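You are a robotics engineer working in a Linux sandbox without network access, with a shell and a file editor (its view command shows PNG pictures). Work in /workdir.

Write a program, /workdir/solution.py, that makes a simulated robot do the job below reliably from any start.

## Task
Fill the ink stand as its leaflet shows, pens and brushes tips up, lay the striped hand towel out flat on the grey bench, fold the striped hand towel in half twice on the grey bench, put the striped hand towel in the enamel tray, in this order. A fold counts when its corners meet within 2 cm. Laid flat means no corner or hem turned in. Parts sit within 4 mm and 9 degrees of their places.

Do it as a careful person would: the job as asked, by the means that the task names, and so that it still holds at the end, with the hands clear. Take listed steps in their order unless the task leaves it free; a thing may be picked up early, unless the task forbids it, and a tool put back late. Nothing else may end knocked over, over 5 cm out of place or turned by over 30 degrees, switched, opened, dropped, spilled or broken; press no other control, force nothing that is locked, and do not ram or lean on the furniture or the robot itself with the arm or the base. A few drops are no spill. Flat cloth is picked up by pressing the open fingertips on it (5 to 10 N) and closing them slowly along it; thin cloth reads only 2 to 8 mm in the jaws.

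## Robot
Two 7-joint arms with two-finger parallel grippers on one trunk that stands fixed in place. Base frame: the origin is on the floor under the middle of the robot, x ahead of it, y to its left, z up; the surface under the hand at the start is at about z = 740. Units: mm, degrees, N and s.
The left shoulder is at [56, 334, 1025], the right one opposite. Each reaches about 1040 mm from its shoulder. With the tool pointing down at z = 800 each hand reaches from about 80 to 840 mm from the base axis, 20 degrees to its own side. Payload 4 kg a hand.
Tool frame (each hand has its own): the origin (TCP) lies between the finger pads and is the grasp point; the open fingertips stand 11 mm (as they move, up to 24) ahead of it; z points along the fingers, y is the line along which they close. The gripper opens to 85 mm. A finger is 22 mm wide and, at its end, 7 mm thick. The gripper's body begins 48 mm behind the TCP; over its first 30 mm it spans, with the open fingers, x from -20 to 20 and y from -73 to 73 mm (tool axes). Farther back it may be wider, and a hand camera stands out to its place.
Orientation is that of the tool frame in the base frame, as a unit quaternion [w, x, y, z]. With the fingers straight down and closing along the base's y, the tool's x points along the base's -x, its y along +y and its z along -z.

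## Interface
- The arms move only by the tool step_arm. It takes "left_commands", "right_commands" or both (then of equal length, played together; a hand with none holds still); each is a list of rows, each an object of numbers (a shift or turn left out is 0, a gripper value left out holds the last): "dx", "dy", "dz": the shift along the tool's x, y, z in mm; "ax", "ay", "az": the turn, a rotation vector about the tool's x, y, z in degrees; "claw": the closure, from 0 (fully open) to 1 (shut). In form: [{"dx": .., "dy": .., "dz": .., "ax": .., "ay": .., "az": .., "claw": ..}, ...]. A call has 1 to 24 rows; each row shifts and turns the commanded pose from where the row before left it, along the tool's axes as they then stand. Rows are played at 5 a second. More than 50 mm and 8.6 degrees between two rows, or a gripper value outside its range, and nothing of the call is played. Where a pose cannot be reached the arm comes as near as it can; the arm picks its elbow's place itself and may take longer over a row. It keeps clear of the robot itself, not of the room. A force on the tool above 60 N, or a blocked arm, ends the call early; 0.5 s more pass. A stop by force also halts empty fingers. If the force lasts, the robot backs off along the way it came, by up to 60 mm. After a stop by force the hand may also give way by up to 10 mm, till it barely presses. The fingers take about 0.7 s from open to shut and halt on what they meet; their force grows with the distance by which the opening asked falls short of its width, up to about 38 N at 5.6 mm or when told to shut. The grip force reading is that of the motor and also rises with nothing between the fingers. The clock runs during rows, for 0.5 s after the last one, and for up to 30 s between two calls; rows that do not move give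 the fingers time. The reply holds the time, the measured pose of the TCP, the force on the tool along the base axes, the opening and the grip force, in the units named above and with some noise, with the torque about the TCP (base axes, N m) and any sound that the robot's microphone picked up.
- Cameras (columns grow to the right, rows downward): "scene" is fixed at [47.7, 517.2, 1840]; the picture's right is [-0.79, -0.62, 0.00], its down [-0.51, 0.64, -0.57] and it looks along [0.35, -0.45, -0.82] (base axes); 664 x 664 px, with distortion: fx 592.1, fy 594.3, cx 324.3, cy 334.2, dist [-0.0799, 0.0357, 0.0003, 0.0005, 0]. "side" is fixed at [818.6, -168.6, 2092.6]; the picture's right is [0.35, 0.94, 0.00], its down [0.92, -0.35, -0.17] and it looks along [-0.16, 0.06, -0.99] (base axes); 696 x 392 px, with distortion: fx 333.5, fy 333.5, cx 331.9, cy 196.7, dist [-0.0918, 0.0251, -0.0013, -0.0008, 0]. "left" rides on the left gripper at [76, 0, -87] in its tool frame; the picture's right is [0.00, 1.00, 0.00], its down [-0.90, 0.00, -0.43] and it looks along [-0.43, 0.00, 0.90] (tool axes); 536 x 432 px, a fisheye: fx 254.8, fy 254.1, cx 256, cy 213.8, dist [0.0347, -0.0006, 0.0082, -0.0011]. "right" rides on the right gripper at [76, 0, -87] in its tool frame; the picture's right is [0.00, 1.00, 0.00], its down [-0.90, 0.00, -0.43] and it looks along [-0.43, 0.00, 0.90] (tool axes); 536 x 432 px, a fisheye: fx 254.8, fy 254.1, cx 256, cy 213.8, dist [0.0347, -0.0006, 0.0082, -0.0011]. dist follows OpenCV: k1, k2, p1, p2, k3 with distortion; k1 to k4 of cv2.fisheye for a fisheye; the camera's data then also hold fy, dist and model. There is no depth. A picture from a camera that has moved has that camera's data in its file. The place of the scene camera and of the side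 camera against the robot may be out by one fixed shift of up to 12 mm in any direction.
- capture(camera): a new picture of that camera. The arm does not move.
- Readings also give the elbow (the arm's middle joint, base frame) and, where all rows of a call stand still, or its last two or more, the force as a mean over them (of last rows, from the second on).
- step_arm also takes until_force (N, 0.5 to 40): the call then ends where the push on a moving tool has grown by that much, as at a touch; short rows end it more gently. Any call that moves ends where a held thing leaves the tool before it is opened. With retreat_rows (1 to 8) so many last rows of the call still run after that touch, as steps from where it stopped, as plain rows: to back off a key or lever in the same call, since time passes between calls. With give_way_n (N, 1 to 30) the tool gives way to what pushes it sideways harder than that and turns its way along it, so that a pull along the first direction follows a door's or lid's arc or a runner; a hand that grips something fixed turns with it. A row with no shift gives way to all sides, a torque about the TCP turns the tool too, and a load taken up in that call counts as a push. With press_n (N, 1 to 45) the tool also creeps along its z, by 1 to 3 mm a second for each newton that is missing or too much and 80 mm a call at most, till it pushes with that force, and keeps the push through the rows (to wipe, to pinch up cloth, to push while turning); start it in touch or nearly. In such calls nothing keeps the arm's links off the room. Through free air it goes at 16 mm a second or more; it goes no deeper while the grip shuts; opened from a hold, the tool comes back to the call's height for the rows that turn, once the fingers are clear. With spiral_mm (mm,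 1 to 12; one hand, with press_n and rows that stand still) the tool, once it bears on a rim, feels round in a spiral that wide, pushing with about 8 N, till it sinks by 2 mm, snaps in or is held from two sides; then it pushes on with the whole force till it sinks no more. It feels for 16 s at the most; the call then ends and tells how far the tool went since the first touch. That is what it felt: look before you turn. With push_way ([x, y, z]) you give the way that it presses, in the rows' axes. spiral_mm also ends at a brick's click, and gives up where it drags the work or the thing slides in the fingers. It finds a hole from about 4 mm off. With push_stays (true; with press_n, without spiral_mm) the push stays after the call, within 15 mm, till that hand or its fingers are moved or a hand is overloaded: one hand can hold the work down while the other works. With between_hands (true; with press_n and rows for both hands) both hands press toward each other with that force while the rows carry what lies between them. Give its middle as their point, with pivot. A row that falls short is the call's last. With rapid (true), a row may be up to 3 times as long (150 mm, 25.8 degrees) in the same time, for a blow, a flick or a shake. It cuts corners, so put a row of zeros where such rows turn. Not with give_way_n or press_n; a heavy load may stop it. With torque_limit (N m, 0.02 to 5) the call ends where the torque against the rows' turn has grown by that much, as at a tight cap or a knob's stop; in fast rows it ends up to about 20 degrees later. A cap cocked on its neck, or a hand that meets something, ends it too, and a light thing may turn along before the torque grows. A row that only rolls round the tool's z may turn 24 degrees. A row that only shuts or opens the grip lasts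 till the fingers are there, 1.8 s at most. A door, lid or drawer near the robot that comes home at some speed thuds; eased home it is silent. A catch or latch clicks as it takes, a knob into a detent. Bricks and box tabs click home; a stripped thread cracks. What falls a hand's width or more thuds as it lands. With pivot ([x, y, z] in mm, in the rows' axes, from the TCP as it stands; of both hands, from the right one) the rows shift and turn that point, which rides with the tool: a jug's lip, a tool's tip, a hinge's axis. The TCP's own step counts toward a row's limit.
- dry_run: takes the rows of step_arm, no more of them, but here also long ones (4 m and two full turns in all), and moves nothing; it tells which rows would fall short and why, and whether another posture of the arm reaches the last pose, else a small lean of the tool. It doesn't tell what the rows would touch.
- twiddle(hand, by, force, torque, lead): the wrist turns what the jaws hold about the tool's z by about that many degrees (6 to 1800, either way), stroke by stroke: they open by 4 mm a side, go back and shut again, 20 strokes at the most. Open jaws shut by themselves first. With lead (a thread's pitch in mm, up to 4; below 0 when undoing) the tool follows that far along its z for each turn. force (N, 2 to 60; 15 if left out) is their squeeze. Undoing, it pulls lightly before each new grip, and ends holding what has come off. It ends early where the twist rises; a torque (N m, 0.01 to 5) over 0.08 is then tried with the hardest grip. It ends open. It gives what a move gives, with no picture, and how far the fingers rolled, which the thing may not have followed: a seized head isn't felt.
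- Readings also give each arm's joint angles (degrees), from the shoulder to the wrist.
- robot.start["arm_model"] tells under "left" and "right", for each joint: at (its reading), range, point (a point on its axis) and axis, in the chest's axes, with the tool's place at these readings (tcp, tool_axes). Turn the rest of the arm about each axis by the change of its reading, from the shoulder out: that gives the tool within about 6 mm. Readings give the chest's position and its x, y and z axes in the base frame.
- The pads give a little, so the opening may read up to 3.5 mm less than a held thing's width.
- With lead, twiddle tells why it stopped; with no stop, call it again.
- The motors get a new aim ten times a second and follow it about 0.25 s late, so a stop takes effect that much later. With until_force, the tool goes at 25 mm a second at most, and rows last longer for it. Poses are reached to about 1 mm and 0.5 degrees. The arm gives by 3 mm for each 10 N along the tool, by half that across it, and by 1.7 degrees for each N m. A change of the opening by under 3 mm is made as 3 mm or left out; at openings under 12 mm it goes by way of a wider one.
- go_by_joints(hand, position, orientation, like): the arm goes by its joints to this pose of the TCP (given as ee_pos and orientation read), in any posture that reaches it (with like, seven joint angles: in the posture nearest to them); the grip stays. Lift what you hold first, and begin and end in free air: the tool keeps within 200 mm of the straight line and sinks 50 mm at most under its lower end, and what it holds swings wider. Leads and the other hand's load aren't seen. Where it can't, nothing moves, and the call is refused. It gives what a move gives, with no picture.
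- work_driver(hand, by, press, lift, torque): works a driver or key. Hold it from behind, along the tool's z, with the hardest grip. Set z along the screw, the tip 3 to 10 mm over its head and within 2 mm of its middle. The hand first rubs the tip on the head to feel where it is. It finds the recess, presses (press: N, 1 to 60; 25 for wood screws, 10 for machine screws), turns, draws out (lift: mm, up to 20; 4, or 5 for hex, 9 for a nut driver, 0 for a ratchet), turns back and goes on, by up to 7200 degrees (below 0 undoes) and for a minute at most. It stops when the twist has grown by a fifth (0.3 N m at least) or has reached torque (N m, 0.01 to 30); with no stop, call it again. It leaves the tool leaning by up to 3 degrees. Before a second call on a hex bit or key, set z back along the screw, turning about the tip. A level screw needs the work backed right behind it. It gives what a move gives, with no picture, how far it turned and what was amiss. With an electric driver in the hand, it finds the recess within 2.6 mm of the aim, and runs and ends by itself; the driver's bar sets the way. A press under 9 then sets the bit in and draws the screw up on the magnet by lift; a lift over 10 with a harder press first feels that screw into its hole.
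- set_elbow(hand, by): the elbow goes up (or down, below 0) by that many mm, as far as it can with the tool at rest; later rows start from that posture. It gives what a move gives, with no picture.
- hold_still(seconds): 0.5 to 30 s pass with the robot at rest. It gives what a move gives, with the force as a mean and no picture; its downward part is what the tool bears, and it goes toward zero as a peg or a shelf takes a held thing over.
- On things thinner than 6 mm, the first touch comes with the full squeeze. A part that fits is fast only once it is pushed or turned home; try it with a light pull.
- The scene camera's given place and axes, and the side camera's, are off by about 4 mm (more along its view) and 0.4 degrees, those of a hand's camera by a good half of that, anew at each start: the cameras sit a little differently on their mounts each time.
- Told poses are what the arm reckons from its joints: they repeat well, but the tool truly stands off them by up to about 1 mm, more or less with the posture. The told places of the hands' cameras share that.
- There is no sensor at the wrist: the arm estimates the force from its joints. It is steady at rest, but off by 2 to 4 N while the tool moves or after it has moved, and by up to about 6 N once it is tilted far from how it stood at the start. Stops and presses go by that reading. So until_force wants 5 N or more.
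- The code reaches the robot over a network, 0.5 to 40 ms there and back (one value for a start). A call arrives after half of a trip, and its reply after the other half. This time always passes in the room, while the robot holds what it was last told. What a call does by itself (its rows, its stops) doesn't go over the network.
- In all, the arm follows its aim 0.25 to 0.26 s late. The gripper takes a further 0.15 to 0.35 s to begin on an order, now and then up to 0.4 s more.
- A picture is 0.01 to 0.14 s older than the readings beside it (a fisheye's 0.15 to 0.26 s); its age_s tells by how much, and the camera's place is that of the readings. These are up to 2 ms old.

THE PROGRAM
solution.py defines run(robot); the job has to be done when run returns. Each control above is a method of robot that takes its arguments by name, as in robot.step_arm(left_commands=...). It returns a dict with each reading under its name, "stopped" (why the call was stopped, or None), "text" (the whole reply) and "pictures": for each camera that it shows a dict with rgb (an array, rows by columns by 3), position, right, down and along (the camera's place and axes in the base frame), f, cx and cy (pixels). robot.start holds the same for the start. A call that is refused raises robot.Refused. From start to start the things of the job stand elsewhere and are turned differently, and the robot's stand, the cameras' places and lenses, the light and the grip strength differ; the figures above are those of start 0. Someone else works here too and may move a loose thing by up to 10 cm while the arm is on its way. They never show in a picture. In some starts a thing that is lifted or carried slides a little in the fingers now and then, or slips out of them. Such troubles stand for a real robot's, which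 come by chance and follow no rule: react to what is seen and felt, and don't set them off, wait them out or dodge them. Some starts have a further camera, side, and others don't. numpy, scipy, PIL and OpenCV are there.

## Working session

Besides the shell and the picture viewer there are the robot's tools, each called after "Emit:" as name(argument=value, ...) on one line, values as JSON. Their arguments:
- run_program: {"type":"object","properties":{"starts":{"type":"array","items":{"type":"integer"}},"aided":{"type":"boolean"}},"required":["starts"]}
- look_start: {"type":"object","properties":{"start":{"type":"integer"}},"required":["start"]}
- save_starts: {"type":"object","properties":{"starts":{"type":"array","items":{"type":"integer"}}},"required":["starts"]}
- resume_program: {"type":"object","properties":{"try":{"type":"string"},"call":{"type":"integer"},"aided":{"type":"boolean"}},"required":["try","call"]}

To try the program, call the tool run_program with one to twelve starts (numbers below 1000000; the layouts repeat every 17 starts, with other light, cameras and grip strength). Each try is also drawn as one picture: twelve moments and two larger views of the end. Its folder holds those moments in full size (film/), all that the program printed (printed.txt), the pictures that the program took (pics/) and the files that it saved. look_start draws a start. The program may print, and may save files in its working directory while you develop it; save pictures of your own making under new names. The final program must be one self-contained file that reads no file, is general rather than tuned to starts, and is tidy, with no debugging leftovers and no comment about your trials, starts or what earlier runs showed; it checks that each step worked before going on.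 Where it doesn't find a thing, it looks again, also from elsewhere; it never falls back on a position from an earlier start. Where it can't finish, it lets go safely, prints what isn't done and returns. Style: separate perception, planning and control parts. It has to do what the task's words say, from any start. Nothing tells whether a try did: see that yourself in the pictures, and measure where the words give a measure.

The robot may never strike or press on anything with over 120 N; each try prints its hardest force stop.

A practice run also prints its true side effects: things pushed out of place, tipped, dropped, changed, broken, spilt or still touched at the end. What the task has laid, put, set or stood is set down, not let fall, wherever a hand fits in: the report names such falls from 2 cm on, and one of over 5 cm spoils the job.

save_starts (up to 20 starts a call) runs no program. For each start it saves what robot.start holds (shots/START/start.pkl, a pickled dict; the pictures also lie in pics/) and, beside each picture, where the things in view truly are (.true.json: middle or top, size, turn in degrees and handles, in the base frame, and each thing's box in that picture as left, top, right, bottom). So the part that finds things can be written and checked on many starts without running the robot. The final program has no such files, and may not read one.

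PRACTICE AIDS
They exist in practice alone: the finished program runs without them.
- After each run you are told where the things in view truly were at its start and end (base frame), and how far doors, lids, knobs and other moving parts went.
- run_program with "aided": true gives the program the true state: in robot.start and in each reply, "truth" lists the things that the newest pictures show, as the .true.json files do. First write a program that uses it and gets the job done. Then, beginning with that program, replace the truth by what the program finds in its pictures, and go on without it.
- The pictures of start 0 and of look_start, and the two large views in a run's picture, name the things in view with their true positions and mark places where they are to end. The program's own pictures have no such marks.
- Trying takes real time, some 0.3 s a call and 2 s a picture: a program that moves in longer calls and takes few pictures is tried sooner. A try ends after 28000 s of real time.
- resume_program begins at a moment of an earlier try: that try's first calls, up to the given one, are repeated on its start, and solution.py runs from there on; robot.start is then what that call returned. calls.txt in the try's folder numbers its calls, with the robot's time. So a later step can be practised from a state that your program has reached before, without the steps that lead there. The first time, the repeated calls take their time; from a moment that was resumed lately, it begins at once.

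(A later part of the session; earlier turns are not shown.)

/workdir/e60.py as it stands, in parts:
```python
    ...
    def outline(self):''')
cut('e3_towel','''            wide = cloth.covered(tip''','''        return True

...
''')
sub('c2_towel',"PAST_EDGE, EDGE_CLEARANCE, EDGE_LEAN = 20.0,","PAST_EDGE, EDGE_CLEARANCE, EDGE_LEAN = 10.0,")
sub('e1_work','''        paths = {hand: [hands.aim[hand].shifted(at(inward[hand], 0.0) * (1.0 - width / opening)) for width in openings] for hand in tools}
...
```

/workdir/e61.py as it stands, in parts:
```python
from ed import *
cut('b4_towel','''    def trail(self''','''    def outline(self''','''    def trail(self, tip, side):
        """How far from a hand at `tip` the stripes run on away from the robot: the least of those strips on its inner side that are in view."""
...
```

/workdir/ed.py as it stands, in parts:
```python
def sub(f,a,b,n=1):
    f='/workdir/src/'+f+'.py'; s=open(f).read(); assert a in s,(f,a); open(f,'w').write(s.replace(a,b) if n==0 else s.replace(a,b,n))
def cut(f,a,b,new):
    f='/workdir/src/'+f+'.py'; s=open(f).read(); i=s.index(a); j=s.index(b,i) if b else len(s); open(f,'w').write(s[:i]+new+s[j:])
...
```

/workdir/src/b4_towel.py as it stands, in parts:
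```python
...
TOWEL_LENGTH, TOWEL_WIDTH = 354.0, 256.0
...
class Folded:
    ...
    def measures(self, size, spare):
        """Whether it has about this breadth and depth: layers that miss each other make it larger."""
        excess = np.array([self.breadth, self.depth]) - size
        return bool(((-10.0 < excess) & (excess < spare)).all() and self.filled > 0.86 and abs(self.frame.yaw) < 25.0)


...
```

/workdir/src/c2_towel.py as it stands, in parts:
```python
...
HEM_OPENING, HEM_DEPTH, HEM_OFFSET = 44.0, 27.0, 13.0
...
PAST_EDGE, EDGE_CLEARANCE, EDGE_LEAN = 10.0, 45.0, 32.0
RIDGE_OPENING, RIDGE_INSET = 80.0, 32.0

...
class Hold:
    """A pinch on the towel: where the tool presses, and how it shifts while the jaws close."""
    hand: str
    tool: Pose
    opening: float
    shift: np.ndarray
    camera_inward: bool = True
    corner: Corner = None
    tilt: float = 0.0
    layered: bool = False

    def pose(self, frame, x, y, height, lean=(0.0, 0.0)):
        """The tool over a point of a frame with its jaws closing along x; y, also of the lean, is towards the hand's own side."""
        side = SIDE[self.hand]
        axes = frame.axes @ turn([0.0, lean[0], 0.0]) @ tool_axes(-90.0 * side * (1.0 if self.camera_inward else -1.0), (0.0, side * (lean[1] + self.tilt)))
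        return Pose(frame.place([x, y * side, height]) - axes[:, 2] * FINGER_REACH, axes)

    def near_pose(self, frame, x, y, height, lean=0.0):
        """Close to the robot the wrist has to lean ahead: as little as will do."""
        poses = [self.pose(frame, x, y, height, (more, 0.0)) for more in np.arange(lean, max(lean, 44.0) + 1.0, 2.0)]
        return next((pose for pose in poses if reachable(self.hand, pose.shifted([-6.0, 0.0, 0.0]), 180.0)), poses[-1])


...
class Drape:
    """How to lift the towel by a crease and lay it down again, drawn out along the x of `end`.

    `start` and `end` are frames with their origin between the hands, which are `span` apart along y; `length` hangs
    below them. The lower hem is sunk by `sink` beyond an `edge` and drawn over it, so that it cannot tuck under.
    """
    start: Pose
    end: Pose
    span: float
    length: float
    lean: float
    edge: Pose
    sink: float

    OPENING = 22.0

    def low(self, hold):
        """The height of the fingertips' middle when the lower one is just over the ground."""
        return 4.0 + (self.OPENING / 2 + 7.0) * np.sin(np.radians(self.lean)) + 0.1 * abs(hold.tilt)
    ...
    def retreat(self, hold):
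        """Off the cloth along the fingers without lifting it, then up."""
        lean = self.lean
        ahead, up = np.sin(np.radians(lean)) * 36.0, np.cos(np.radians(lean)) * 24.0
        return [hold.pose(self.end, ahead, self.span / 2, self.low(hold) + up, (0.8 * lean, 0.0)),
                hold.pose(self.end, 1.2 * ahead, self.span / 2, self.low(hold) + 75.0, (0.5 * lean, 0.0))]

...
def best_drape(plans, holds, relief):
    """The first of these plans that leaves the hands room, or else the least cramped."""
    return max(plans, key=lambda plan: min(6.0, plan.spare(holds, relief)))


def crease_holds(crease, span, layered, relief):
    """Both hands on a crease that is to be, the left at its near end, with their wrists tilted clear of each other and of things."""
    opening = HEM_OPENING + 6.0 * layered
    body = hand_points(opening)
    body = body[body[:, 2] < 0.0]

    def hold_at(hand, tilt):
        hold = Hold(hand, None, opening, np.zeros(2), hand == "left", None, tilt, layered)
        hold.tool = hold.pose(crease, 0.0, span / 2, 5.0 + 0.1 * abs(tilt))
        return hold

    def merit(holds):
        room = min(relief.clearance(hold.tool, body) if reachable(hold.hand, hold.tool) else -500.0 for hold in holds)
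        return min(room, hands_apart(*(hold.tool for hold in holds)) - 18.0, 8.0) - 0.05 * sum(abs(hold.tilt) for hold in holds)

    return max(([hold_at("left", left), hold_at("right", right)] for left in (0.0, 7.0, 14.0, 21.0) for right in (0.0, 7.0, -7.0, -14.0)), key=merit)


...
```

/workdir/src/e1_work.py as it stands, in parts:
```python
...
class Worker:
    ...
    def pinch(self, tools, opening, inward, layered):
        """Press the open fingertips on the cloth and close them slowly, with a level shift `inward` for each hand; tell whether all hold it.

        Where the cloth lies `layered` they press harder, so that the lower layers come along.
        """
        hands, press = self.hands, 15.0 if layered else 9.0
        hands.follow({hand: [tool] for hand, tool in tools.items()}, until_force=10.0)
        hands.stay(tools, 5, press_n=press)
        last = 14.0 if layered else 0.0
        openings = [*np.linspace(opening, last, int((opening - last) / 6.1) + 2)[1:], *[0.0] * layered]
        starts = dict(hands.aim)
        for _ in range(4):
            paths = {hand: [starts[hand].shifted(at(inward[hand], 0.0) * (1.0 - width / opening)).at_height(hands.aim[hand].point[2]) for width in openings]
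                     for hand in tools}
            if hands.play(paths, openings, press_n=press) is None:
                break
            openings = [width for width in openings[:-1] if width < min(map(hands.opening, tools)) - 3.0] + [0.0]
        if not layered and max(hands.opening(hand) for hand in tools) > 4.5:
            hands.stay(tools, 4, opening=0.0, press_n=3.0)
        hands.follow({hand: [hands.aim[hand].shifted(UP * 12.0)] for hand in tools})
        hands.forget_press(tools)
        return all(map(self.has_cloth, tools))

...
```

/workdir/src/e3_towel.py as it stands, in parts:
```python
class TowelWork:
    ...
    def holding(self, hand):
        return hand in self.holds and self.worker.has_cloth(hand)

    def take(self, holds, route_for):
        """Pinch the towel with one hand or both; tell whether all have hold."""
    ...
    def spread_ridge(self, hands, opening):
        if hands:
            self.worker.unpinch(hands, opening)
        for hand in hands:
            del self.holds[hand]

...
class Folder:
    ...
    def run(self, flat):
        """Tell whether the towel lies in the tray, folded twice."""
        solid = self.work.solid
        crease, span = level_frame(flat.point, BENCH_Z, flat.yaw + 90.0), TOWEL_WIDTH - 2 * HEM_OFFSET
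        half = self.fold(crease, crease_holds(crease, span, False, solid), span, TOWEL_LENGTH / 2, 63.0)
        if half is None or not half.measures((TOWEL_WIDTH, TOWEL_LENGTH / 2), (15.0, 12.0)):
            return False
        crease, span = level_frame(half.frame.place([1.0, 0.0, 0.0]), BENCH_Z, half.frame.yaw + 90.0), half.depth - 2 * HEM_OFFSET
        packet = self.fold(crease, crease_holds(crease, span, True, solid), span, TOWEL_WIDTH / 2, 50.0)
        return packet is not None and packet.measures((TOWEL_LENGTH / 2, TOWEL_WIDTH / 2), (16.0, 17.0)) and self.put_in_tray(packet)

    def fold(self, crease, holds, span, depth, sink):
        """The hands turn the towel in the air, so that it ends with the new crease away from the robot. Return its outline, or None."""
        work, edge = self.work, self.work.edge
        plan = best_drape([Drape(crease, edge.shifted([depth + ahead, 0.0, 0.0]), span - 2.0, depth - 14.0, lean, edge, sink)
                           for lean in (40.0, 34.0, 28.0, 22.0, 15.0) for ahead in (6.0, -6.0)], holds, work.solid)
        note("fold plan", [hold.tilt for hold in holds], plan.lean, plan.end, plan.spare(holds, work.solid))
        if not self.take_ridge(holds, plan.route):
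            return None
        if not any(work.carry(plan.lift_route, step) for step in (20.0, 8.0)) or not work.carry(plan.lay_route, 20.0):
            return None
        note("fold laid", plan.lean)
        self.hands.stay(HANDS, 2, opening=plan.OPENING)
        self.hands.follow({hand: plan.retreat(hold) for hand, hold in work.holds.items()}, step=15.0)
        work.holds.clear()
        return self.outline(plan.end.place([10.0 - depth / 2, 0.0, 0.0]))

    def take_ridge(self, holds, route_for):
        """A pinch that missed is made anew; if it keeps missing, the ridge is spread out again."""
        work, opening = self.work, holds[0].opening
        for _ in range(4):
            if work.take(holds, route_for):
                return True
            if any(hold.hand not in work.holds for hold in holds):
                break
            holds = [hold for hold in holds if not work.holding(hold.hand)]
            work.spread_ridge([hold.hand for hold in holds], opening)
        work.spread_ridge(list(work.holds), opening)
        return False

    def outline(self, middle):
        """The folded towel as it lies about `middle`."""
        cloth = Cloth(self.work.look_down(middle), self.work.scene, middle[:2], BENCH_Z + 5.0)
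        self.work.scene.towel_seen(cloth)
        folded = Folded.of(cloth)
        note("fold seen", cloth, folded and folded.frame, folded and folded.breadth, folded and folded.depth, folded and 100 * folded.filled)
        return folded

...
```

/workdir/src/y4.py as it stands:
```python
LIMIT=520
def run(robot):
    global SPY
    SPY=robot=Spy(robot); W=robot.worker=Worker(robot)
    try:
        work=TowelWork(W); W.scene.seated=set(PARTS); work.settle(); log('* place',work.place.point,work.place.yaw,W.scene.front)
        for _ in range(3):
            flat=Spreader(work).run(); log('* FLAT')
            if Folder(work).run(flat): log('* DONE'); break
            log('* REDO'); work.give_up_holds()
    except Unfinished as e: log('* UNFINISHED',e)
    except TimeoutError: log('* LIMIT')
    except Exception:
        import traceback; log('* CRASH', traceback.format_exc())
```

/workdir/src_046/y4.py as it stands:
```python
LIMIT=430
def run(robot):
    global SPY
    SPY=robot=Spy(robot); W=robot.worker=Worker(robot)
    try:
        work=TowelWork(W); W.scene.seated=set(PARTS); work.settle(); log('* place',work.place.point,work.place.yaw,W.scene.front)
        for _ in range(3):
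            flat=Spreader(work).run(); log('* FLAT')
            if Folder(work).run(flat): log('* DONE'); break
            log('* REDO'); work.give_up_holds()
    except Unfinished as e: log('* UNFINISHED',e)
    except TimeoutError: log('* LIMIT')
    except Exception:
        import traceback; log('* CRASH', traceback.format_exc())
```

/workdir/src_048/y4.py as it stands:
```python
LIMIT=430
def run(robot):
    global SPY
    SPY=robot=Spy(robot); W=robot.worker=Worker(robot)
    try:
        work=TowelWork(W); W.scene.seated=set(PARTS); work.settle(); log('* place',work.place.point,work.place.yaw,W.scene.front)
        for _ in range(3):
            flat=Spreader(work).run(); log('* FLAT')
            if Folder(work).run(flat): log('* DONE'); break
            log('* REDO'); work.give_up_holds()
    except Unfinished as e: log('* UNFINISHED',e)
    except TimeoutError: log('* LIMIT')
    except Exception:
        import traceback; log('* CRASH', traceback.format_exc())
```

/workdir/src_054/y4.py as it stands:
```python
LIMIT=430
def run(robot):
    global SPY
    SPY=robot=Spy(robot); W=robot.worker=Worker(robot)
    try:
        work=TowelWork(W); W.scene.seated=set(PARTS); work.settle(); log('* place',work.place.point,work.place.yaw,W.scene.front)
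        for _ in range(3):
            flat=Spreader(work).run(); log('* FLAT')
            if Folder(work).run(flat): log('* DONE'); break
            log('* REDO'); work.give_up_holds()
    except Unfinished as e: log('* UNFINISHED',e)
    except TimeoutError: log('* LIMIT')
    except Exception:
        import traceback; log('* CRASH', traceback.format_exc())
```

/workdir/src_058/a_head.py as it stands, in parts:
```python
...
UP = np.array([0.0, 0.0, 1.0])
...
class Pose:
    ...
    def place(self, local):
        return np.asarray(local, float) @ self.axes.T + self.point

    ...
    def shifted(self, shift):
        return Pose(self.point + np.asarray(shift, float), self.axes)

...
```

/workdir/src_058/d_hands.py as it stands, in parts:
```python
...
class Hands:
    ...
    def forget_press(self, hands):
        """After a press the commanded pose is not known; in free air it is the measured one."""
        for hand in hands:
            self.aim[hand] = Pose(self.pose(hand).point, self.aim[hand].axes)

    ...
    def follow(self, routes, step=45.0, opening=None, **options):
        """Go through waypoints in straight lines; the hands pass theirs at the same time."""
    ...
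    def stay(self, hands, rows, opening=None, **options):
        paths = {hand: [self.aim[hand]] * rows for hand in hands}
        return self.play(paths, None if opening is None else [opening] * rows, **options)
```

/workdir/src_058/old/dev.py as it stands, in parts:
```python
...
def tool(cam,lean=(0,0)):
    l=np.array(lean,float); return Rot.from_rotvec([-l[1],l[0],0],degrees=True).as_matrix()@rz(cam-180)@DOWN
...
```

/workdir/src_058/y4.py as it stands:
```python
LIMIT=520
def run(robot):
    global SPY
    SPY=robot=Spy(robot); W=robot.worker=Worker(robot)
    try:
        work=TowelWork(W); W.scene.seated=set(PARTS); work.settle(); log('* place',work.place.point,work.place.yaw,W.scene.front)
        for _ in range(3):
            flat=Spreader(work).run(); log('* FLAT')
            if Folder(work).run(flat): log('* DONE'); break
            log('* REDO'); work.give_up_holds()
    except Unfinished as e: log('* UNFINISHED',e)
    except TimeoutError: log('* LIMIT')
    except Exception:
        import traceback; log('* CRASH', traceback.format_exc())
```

```bash
cd /workdir; grep -a -B22 '^\* T 0 H' runs/061_start83/log.txt | cut -c1-150 | head -14; grep -a -B22 '^\* T 6 H' runs/061_start63/log.txt | cut -c1-150 | grep -a -A3 'press_n.: 10' | head; grep -a -B18 '^\* T 0 C' runs/061_start97/log.txt | cut -c1-150 | head -12; grep -a -B9 -A3 'fold dragged' runs/058_start29/log.txt | cut -c1-170
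```

```text
  #119 t251 R 2 [ 498.6 -153.7  774.2] w22.2 g0 F [-1.1  1.2  0.4]  
  #120 t253 L 6 [519.4  74.9 852.9] w22.2 g0 F [ 0.  -0.9 -0.4]  
  #120 t253 R 6 [ 520.4 -153.8  853.8] w22.2 g0 F [-0.2  1.  -1.6]  
  #121 t256 L 11 [ 379.3  490.9 1079.6] w22.2 g0 F [ 1.2 -1.2 -0.1]  
  #122 t260 R 15 [341.3 -40.6 988.8] w85.0 g0 F [ 0.2  2.1 -1. ]  
  #124 cap right look_down<look_down wall 713
* #124 t261 fold seen area 0.49 [409.5 -38.3] 0.0 255.0 177.0 98.0 meet [256 255   2   2 257 254] y [  89   87 -168 -167] x [22 22 23 23] | open 0.51 
  #125 t264 R 9 [ 421.6 -391.9 1079.6] w85.0 g0 F [-0.7  2.1  0. ]  
  #126 t268 L 14 [335.4 -39.9 801.8] w78.4 g0 F [ 0.1 -0.4  1.2]  
  #127 t269 L 1 [335.9 -39.8 771.9] w78.4 g0 F [0.7 0.8 1. ] {'until_force': 10.0} 
  #128 t271 L 5 [335.7 -39.8 759. ] w78.4 g0 F [1.6 0.4 1.2] {'press_n': 10.0} 
  #129 t274 L 10 [337.4 -40.9 766.5] w21.1 g2 F [ 0.5  1.5 10.3] {'press_n': 10.0} 
  #130 t275 L 1 [337.2 -40.7 766.7] w20.3 g0 F [1.  0.7 4.8]  
  #131 t277 L 1 [336.2 -40.4 766.9] w4.3 g22 F [0.1 0.8 5.4]  
  #215 t416 L 5 [ 248.3 -191.6  755.5] w79.6 g4 F [-0.2  0.1  9. ] {'press_n': 10.0} 
  #216 t419 L 10 [ 248.9 -193.8  766.4] w22.1 g2 F [ 1.3 -1.9 12.1] {'press_n': 10.0} 
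  #217 t420 L 1 [ 248.6 -192.4  766.7] w21.6 g1 F [ 0.8 -3.3  6.8]  
  #218 t425 L 1 [ 248.7 -191.3  766.8] w5.2 g8 F [1.  0.1 7.9]  
  #219 t426 L 1 [ 247.8 -189.6  774.5] w5.2 g8 F [ 0.5  0.2 -1.7]  
  #101 t217 R 6 [ 464.3 -255.8  853.8] w22.4 g0 F [-1.2 -0.4  0.7]  
  #102 t220 L 13 [ 378.1  490.4 1082. ] w22.4 g0 F [1.1 0.2 0.1]  
  #103 t224 R 15 [ 286.1 -141.   988.2] w85.2 g0 F [-0.3 -0.4 -0.8]  
  #105 cap right look_down<look_down wall 588
* #105 t225 fold seen area 0.50 [ 354.  -139.7] 0.3 259.6 179.3 97.3 meet [256 258   5   2 256 258] y [-269 -271  -13  -13] x [23 22 22 24] | open 0.5
  #106 t228 R 7 [ 419.  -388.5 1081.2] w85.2 g0 F [ 0.1 -0.8 -1.3]  
  #107 t232 L 16 [ 281.4 -142.7  800.7] w76.4 g0 F [ 1.1 -0.5 -0.8]  
  #108 t233 L 1 [ 281.7 -141.5  771.7] w76.4 g0 F [1.2 0.1 0.5] {'until_force': 10.0} 
  #109 t235 L 5 [ 281.9 -142.4  756.5] w77.2 g2 F [0.5 0.1 8.2] {'press_n': 10.0} 
  #110 t245 L 12 [ 282.  -144.   766.9] w4.8 g11 F [ 1.6 -0.7  9.2] {'press_n': 10.0} 
  #111 t246 L 1 [ 281.3 -141.5  772.7] w4.4 g9 F [ 1.3 -0.5 -0.4]  
  #112 t247 L 2 [ 281.3 -141.6  772.7] w4.4 g8 F [ 1.3 -0.5 -0.3]  
  #103 cap right look_down<look_down wall 606
  #104 t226 R 13 [ 361.8 -197.3  851.9] w80.0 g0 F [ 1.8 -0.9 -1.4]  
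  #105 t229 R 2 [ 362.1 -197.5  777.2] w80.0 g0 F [ 2.1 -0.3 -0.7] {'until_force': 10.0} 
  #106 t230 R 5 [ 361.6 -197.4  753.2] w81.9 g6 F [-0.8  0.5 10.8] {'press_n': 15.0} 
  #107 t241 R 12 [ 367.2 -196.1  766.8] w6.7 g23 F [ 4.6 -0.5 19.6] {'press_n': 15.0} 
  #108 t242 R 1 [ 362.4 -197.8  770.3] w6.7 g24 F [ 1.5  0.3 -0.3]  
* #108 t242 took {'right': (6.7, None)} r->c3:149 | open 0.18 top 41 z [7 5 3 1]
  #109 t247 R 24 [ 415.7 -464.2  822.9] w6.7 g24 F [ 0.9  0.7 -0.9]  
  #110 t249 R 7 [ 416.2 -531.   783.9] w6.7 g24 F [ 0.6 -0.4  3.5]  
* #110 t249 fold dragged meet [13  7  5 10 10 14] y [-392 -389 -382 -384] x [121 117 120 130] | open 0.18 top 55 z [10  7  6  5]
  #111 t250 R 1 [ 416.3 -530.5  777.3] w7.7 g26 F [1.9 0.  2.8] {'until_force': 7.0} in row 1 (right hand): the force on the tool changed by as much as was asked; the 
  #112 t252 R 3 [ 416.4 -530.3  776.8] w7.7 g27 F [1.6 0.  6.1] {'press_n': 7.0} 
  #113 t255 R 10 [ 415.4 -531.   758. ] w80.6 g3 F [ 0.5 -0.6  5.8] {'press_n': 7.0} 
```

```bash
cd /workdir; cat ed.py | head -30; python3 - <<'E'
from ed import *
sub('e1_work','''
        Where the cloth lies `layered` they press harder, so that the lower layers come along.
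        """
        hands, press = self.hands, 15.0 if layered else 9.0
        hands.follow({hand: [tool] for hand, tool in tools.items()}, until_force=10.0)
        hands.stay(tools, 5, press_n=press)''','''
        On cloth that lies `layered` the jaws make the last of their way in one go.
        """
        hands, press = self.hands, 9.0
        hands.follow({hand: [tool] for hand, tool in tools.items()}, until_force=10.0)
        hands.stay(tools, 7 if layered else 5, press_n=press)''')
sub('e1_work','''        hands.follow({hand: [hands.aim[hand].shifted(UP * 12.0)] for hand in tools})
        hands.forget_press(tools)
        return''','''        hands.follow({hand: [hands.aim[hand].shifted(UP * max(12.0, tool.point[2] - hands.aim[hand].point[2]))] for hand, tool in tools.items()})
        hands.forget_press(tools)
        return''')
sub('c2_towel','RIDGE_OPENING, RIDGE_INSET = 80.0, 32.0','RIDGE_OPENING, RIDGE_INSET = 78.0, 32.0')
sub('c2_towel','''    layered: bool = False

''','''    layered: bool = False
    thickness: tuple = (0.5, 20.0)

    @property
    def ridge(self):
        """How much of the cloth on either side is taken up between the fingers."""
        return 0.45 * self.opening - 6.0

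''')
sub('c2_towel','''    """Both hands on a crease that is to be, the left at its near end, with their wrists tilted clear of each other and of things."""
    opening = HEM_OPENING + 6.0 * layered
''','''    """Both hands on a crease that is to be, the left at its near end, with their wrists tilted clear of each other and of things.

    Loose layers come up together only in a tall ridge; the thickness in the left hand's jaws tells whether they did.
    """
    opening = RIDGE_OPENING if layered else HEM_OPENING
''')
sub('c2_towel','''        hold.tool = hold.pose(crease, 0.0, span / 2, 5.0 + 0.1 * abs(tilt))
''','''        hold.tool = hold.pose(crease, 0.0, span / 2, 5.0 + 0.1 * abs(tilt))
        if layered and hand == "left":
            hold.thickness = (3.0, 8.9)
''')
sub('c2_towel','ahead, up = np.sin(np.radians(lean)) * 36.0, np.cos(np.radians(lean)) * 24.0','ahead, up = np.sin(np.radians(lean)) * (22.0 + hold.ridge), np.cos(np.radians(lean)) * 24.0')
sub('e3_towel','''        work, edge = self.work, self.work.edge
        plan = best_drape([Drape(crease, edge.shifted([depth + ahead, 0.0, 0.0]), span - 2.0, depth - 14.0, lean, edge, sink)
                           for lean in (40.0, 34.0, 28.0, 22.0, 15.0) for ahead in (6.0, -6.0)], holds, work.solid)''','''        work, edge, length = self.work, self.work.edge, depth - holds[0].ridge
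        plan = best_drape([Drape(crease, edge.shifted([length + ahead, 0.0, 0.0]), span - 2.0, length, lean, edge, sink)
                           for lean in (40.0, 34.0, 28.0, 22.0, 15.0) for ahead in (20.0, 8.0)], holds, work.solid)''')
sub('e3_towel','return self.outline(plan.end.place([10.0 - depth / 2, 0.0, 0.0]))','return self.outline(plan.end.place([depth / 2 - length, 0.0, 0.0]))')
cut('e3_towel','    def take_ridge(self','    def outline(self','''    def take_ridge(self, holds, route_for):
        """A pinch that missed or jammed is made anew, a jammed one on the ridge as it stands. If that keeps failing, the ridge is spread out again."""
        work, opening = self.work, holds[0].opening
        for _ in range(4):
            work.take(holds, route_for)
            if any(hold.hand not in work.holds for hold in holds):
                break
            holds = [hold for hold in holds if not hold.thickness[0] < self.hands.opening(hold.hand) < hold.thickness[1]]
            if not holds:
                return True
            anew = HEM_OPENING if all(work.holding(hold.hand) for hold in holds) else opening
            holds = [replace(hold, opening=anew) for hold in holds]
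            work.spread_ridge([hold.hand for hold in holds], anew)
        work.spread_ridge(list(work.holds), opening)
        return False

''')
E
sed -n 1,20p src/a_head.py; grep -n "def hand_points" -B2 -A22 src/c1_plan.py
```

```text
def sub(f,a,b,n=1):
    f='/workdir/src/'+f+'.py'; s=open(f).read(); assert a in s,(f,a); open(f,'w').write(s.replace(a,b) if n==0 else s.replace(a,b,n))
def cut(f,a,b,new):
    f='/workdir/src/'+f+'.py'; s=open(f).read(); i=s.index(a); j=s.index(b,i) if b else len(s); open(f,'w').write(s[:i]+new+s[j:])
def add(f,new):
    open('/workdir/src/'+f+'.py','a').write(new)
"""Fill the ink stand, then flatten the towel, fold it twice and put it in the tray.

The file has four parts: geometry, perception (pictures to poses), planning (poses to
hand poses) and control (the arms, and the steps of the job with their checks).
Units are mm, degrees and N, in the robot's base frame.
"""
from dataclasses import dataclass, field

import cv2
import numpy as np
from scipy import ndimage
from scipy.optimize import least_squares, minimize
from scipy.spatial.transform import Rotation

# --------------------------------------------------------------------------------------
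# Geometry
# --------------------------------------------------------------------------------------

BENCH_Z = 740.0
HANDS = ("left", "right")
3-# --------------------------------------------------------------------------------------
4-
5:def hand_points(opening):
6-    """Points on the outside of a hand and its camera, in the tool frame."""
7-    half, tip = opening / 2, FINGER_REACH - 13.0 * (opening / 85.0) ** 3
8-    finger = np.vstack([box_points((-11, half, tip - 38), (11, half + 7, tip), 3),
9-                        box_points((-15, half, tip - 62), (15, half + 26, tip - 42), 3),
10-                        box_points((-20, 10, -78), (20, 50 + half * 0.55, -52), 3)])
11-    body = [ring_points(radius, z, 10) for radius, z in ((39, -85), (40, -110), (44, -140), (46, -180), (46, -230), (50, -300))]
12-    return np.vstack([finger, finger * [1, -1, 1], *body, CAMERA_MOUNT + box_points((-21, -21, -26), (21, 21, 14), 3)])
13-
14-
15-class Relief:
16-    """A height map of all that the hands have to keep clear of; before the first survey, a cautious guess."""
17-
18-    CELL = 4.0
19-
20-    def __init__(self, scene, without=None, towel=True):
21-        self.plan = plan = Plan([], (60.0, -1000.0), (1150.0, 760.0), BENCH_Z, self.CELL)
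22-        if scene is None:
23-            self.heights, self.wall = BENCH_Z + np.where(plan.xy[..., 0] < 640.0, 190.0, 290.0), -650.0
24-            return
25-        bench = scene.resample(scene.bench, plan)
26-        known = np.zeros(bench.shape, bool)
27-        heights = np.full(bench.shape, BENCH_Z, np.float32)
```

```bash
cd /workdir; python3 - <<'E'
from ed import *
sub('a_head','import dataclass, field','import dataclass, field, replace')
sub('c2_towel','''    @property
    def ridge(self):
        """How much of the cloth on either side is taken up between the fingers."""
        return 0.45 * self.opening - 6.0

''','')
sub('c2_towel','(22.0 + hold.ridge)','(22.0 + self.ridge)')
sub('c2_towel','''`span` apart along y; `length` hangs
    below them. The lower hem''','''`span` apart along y; `ridge` stands
    between the fingers and `length` hangs below them. The lower hem''')
sub('c2_towel','''    length: float
    lean: float''','''    ridge: float
    length: float
    lean: float''')
sub('e3_towel','''        work, edge, length = self.work, self.work.edge, depth - holds[0].ridge
        plan = best_drape([Drape(crease, edge.shifted([length + ahead, 0.0, 0.0]), span - 2.0, length, lean, edge, sink)''','''        work, edge, ridge = self.work, self.work.edge, 0.45 * holds[0].opening - 5.8
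        plan = best_drape([Drape(crease, edge.shifted([depth - ridge + ahead, 0.0, 0.0]), span - 2.0, ridge, depth - ridge, lean, edge, sink)''')
sub('e3_towel','plan.end.place([depth / 2 - length, 0.0, 0.0])','plan.end.place([ridge - 4.0 - depth / 2, 0.0, 0.0])')
sub('e3_towel','span, TOWEL_WIDTH / 2, 50.0)','span, TOWEL_WIDTH / 2, 46.0)')
sub('b4_towel','''        return bool(((-10.0 < excess)''','''        return bool(((-20.0 < excess)''')
E
sed -i 's/^LIMIT=520/LIMIT=480/' src/y4.py; ./mk.sh z_log y4; python3 k11.py
```

```text
unused defs []
unused consts []
odd attrs ['_getframe', 'basename', 'co_name', 'f_code', 'f_locals', 'findall', 'format_exc', 'fun', 'getcwd', 'go_by_joints', 'hold_still', 'path', 'time', 'x']
```

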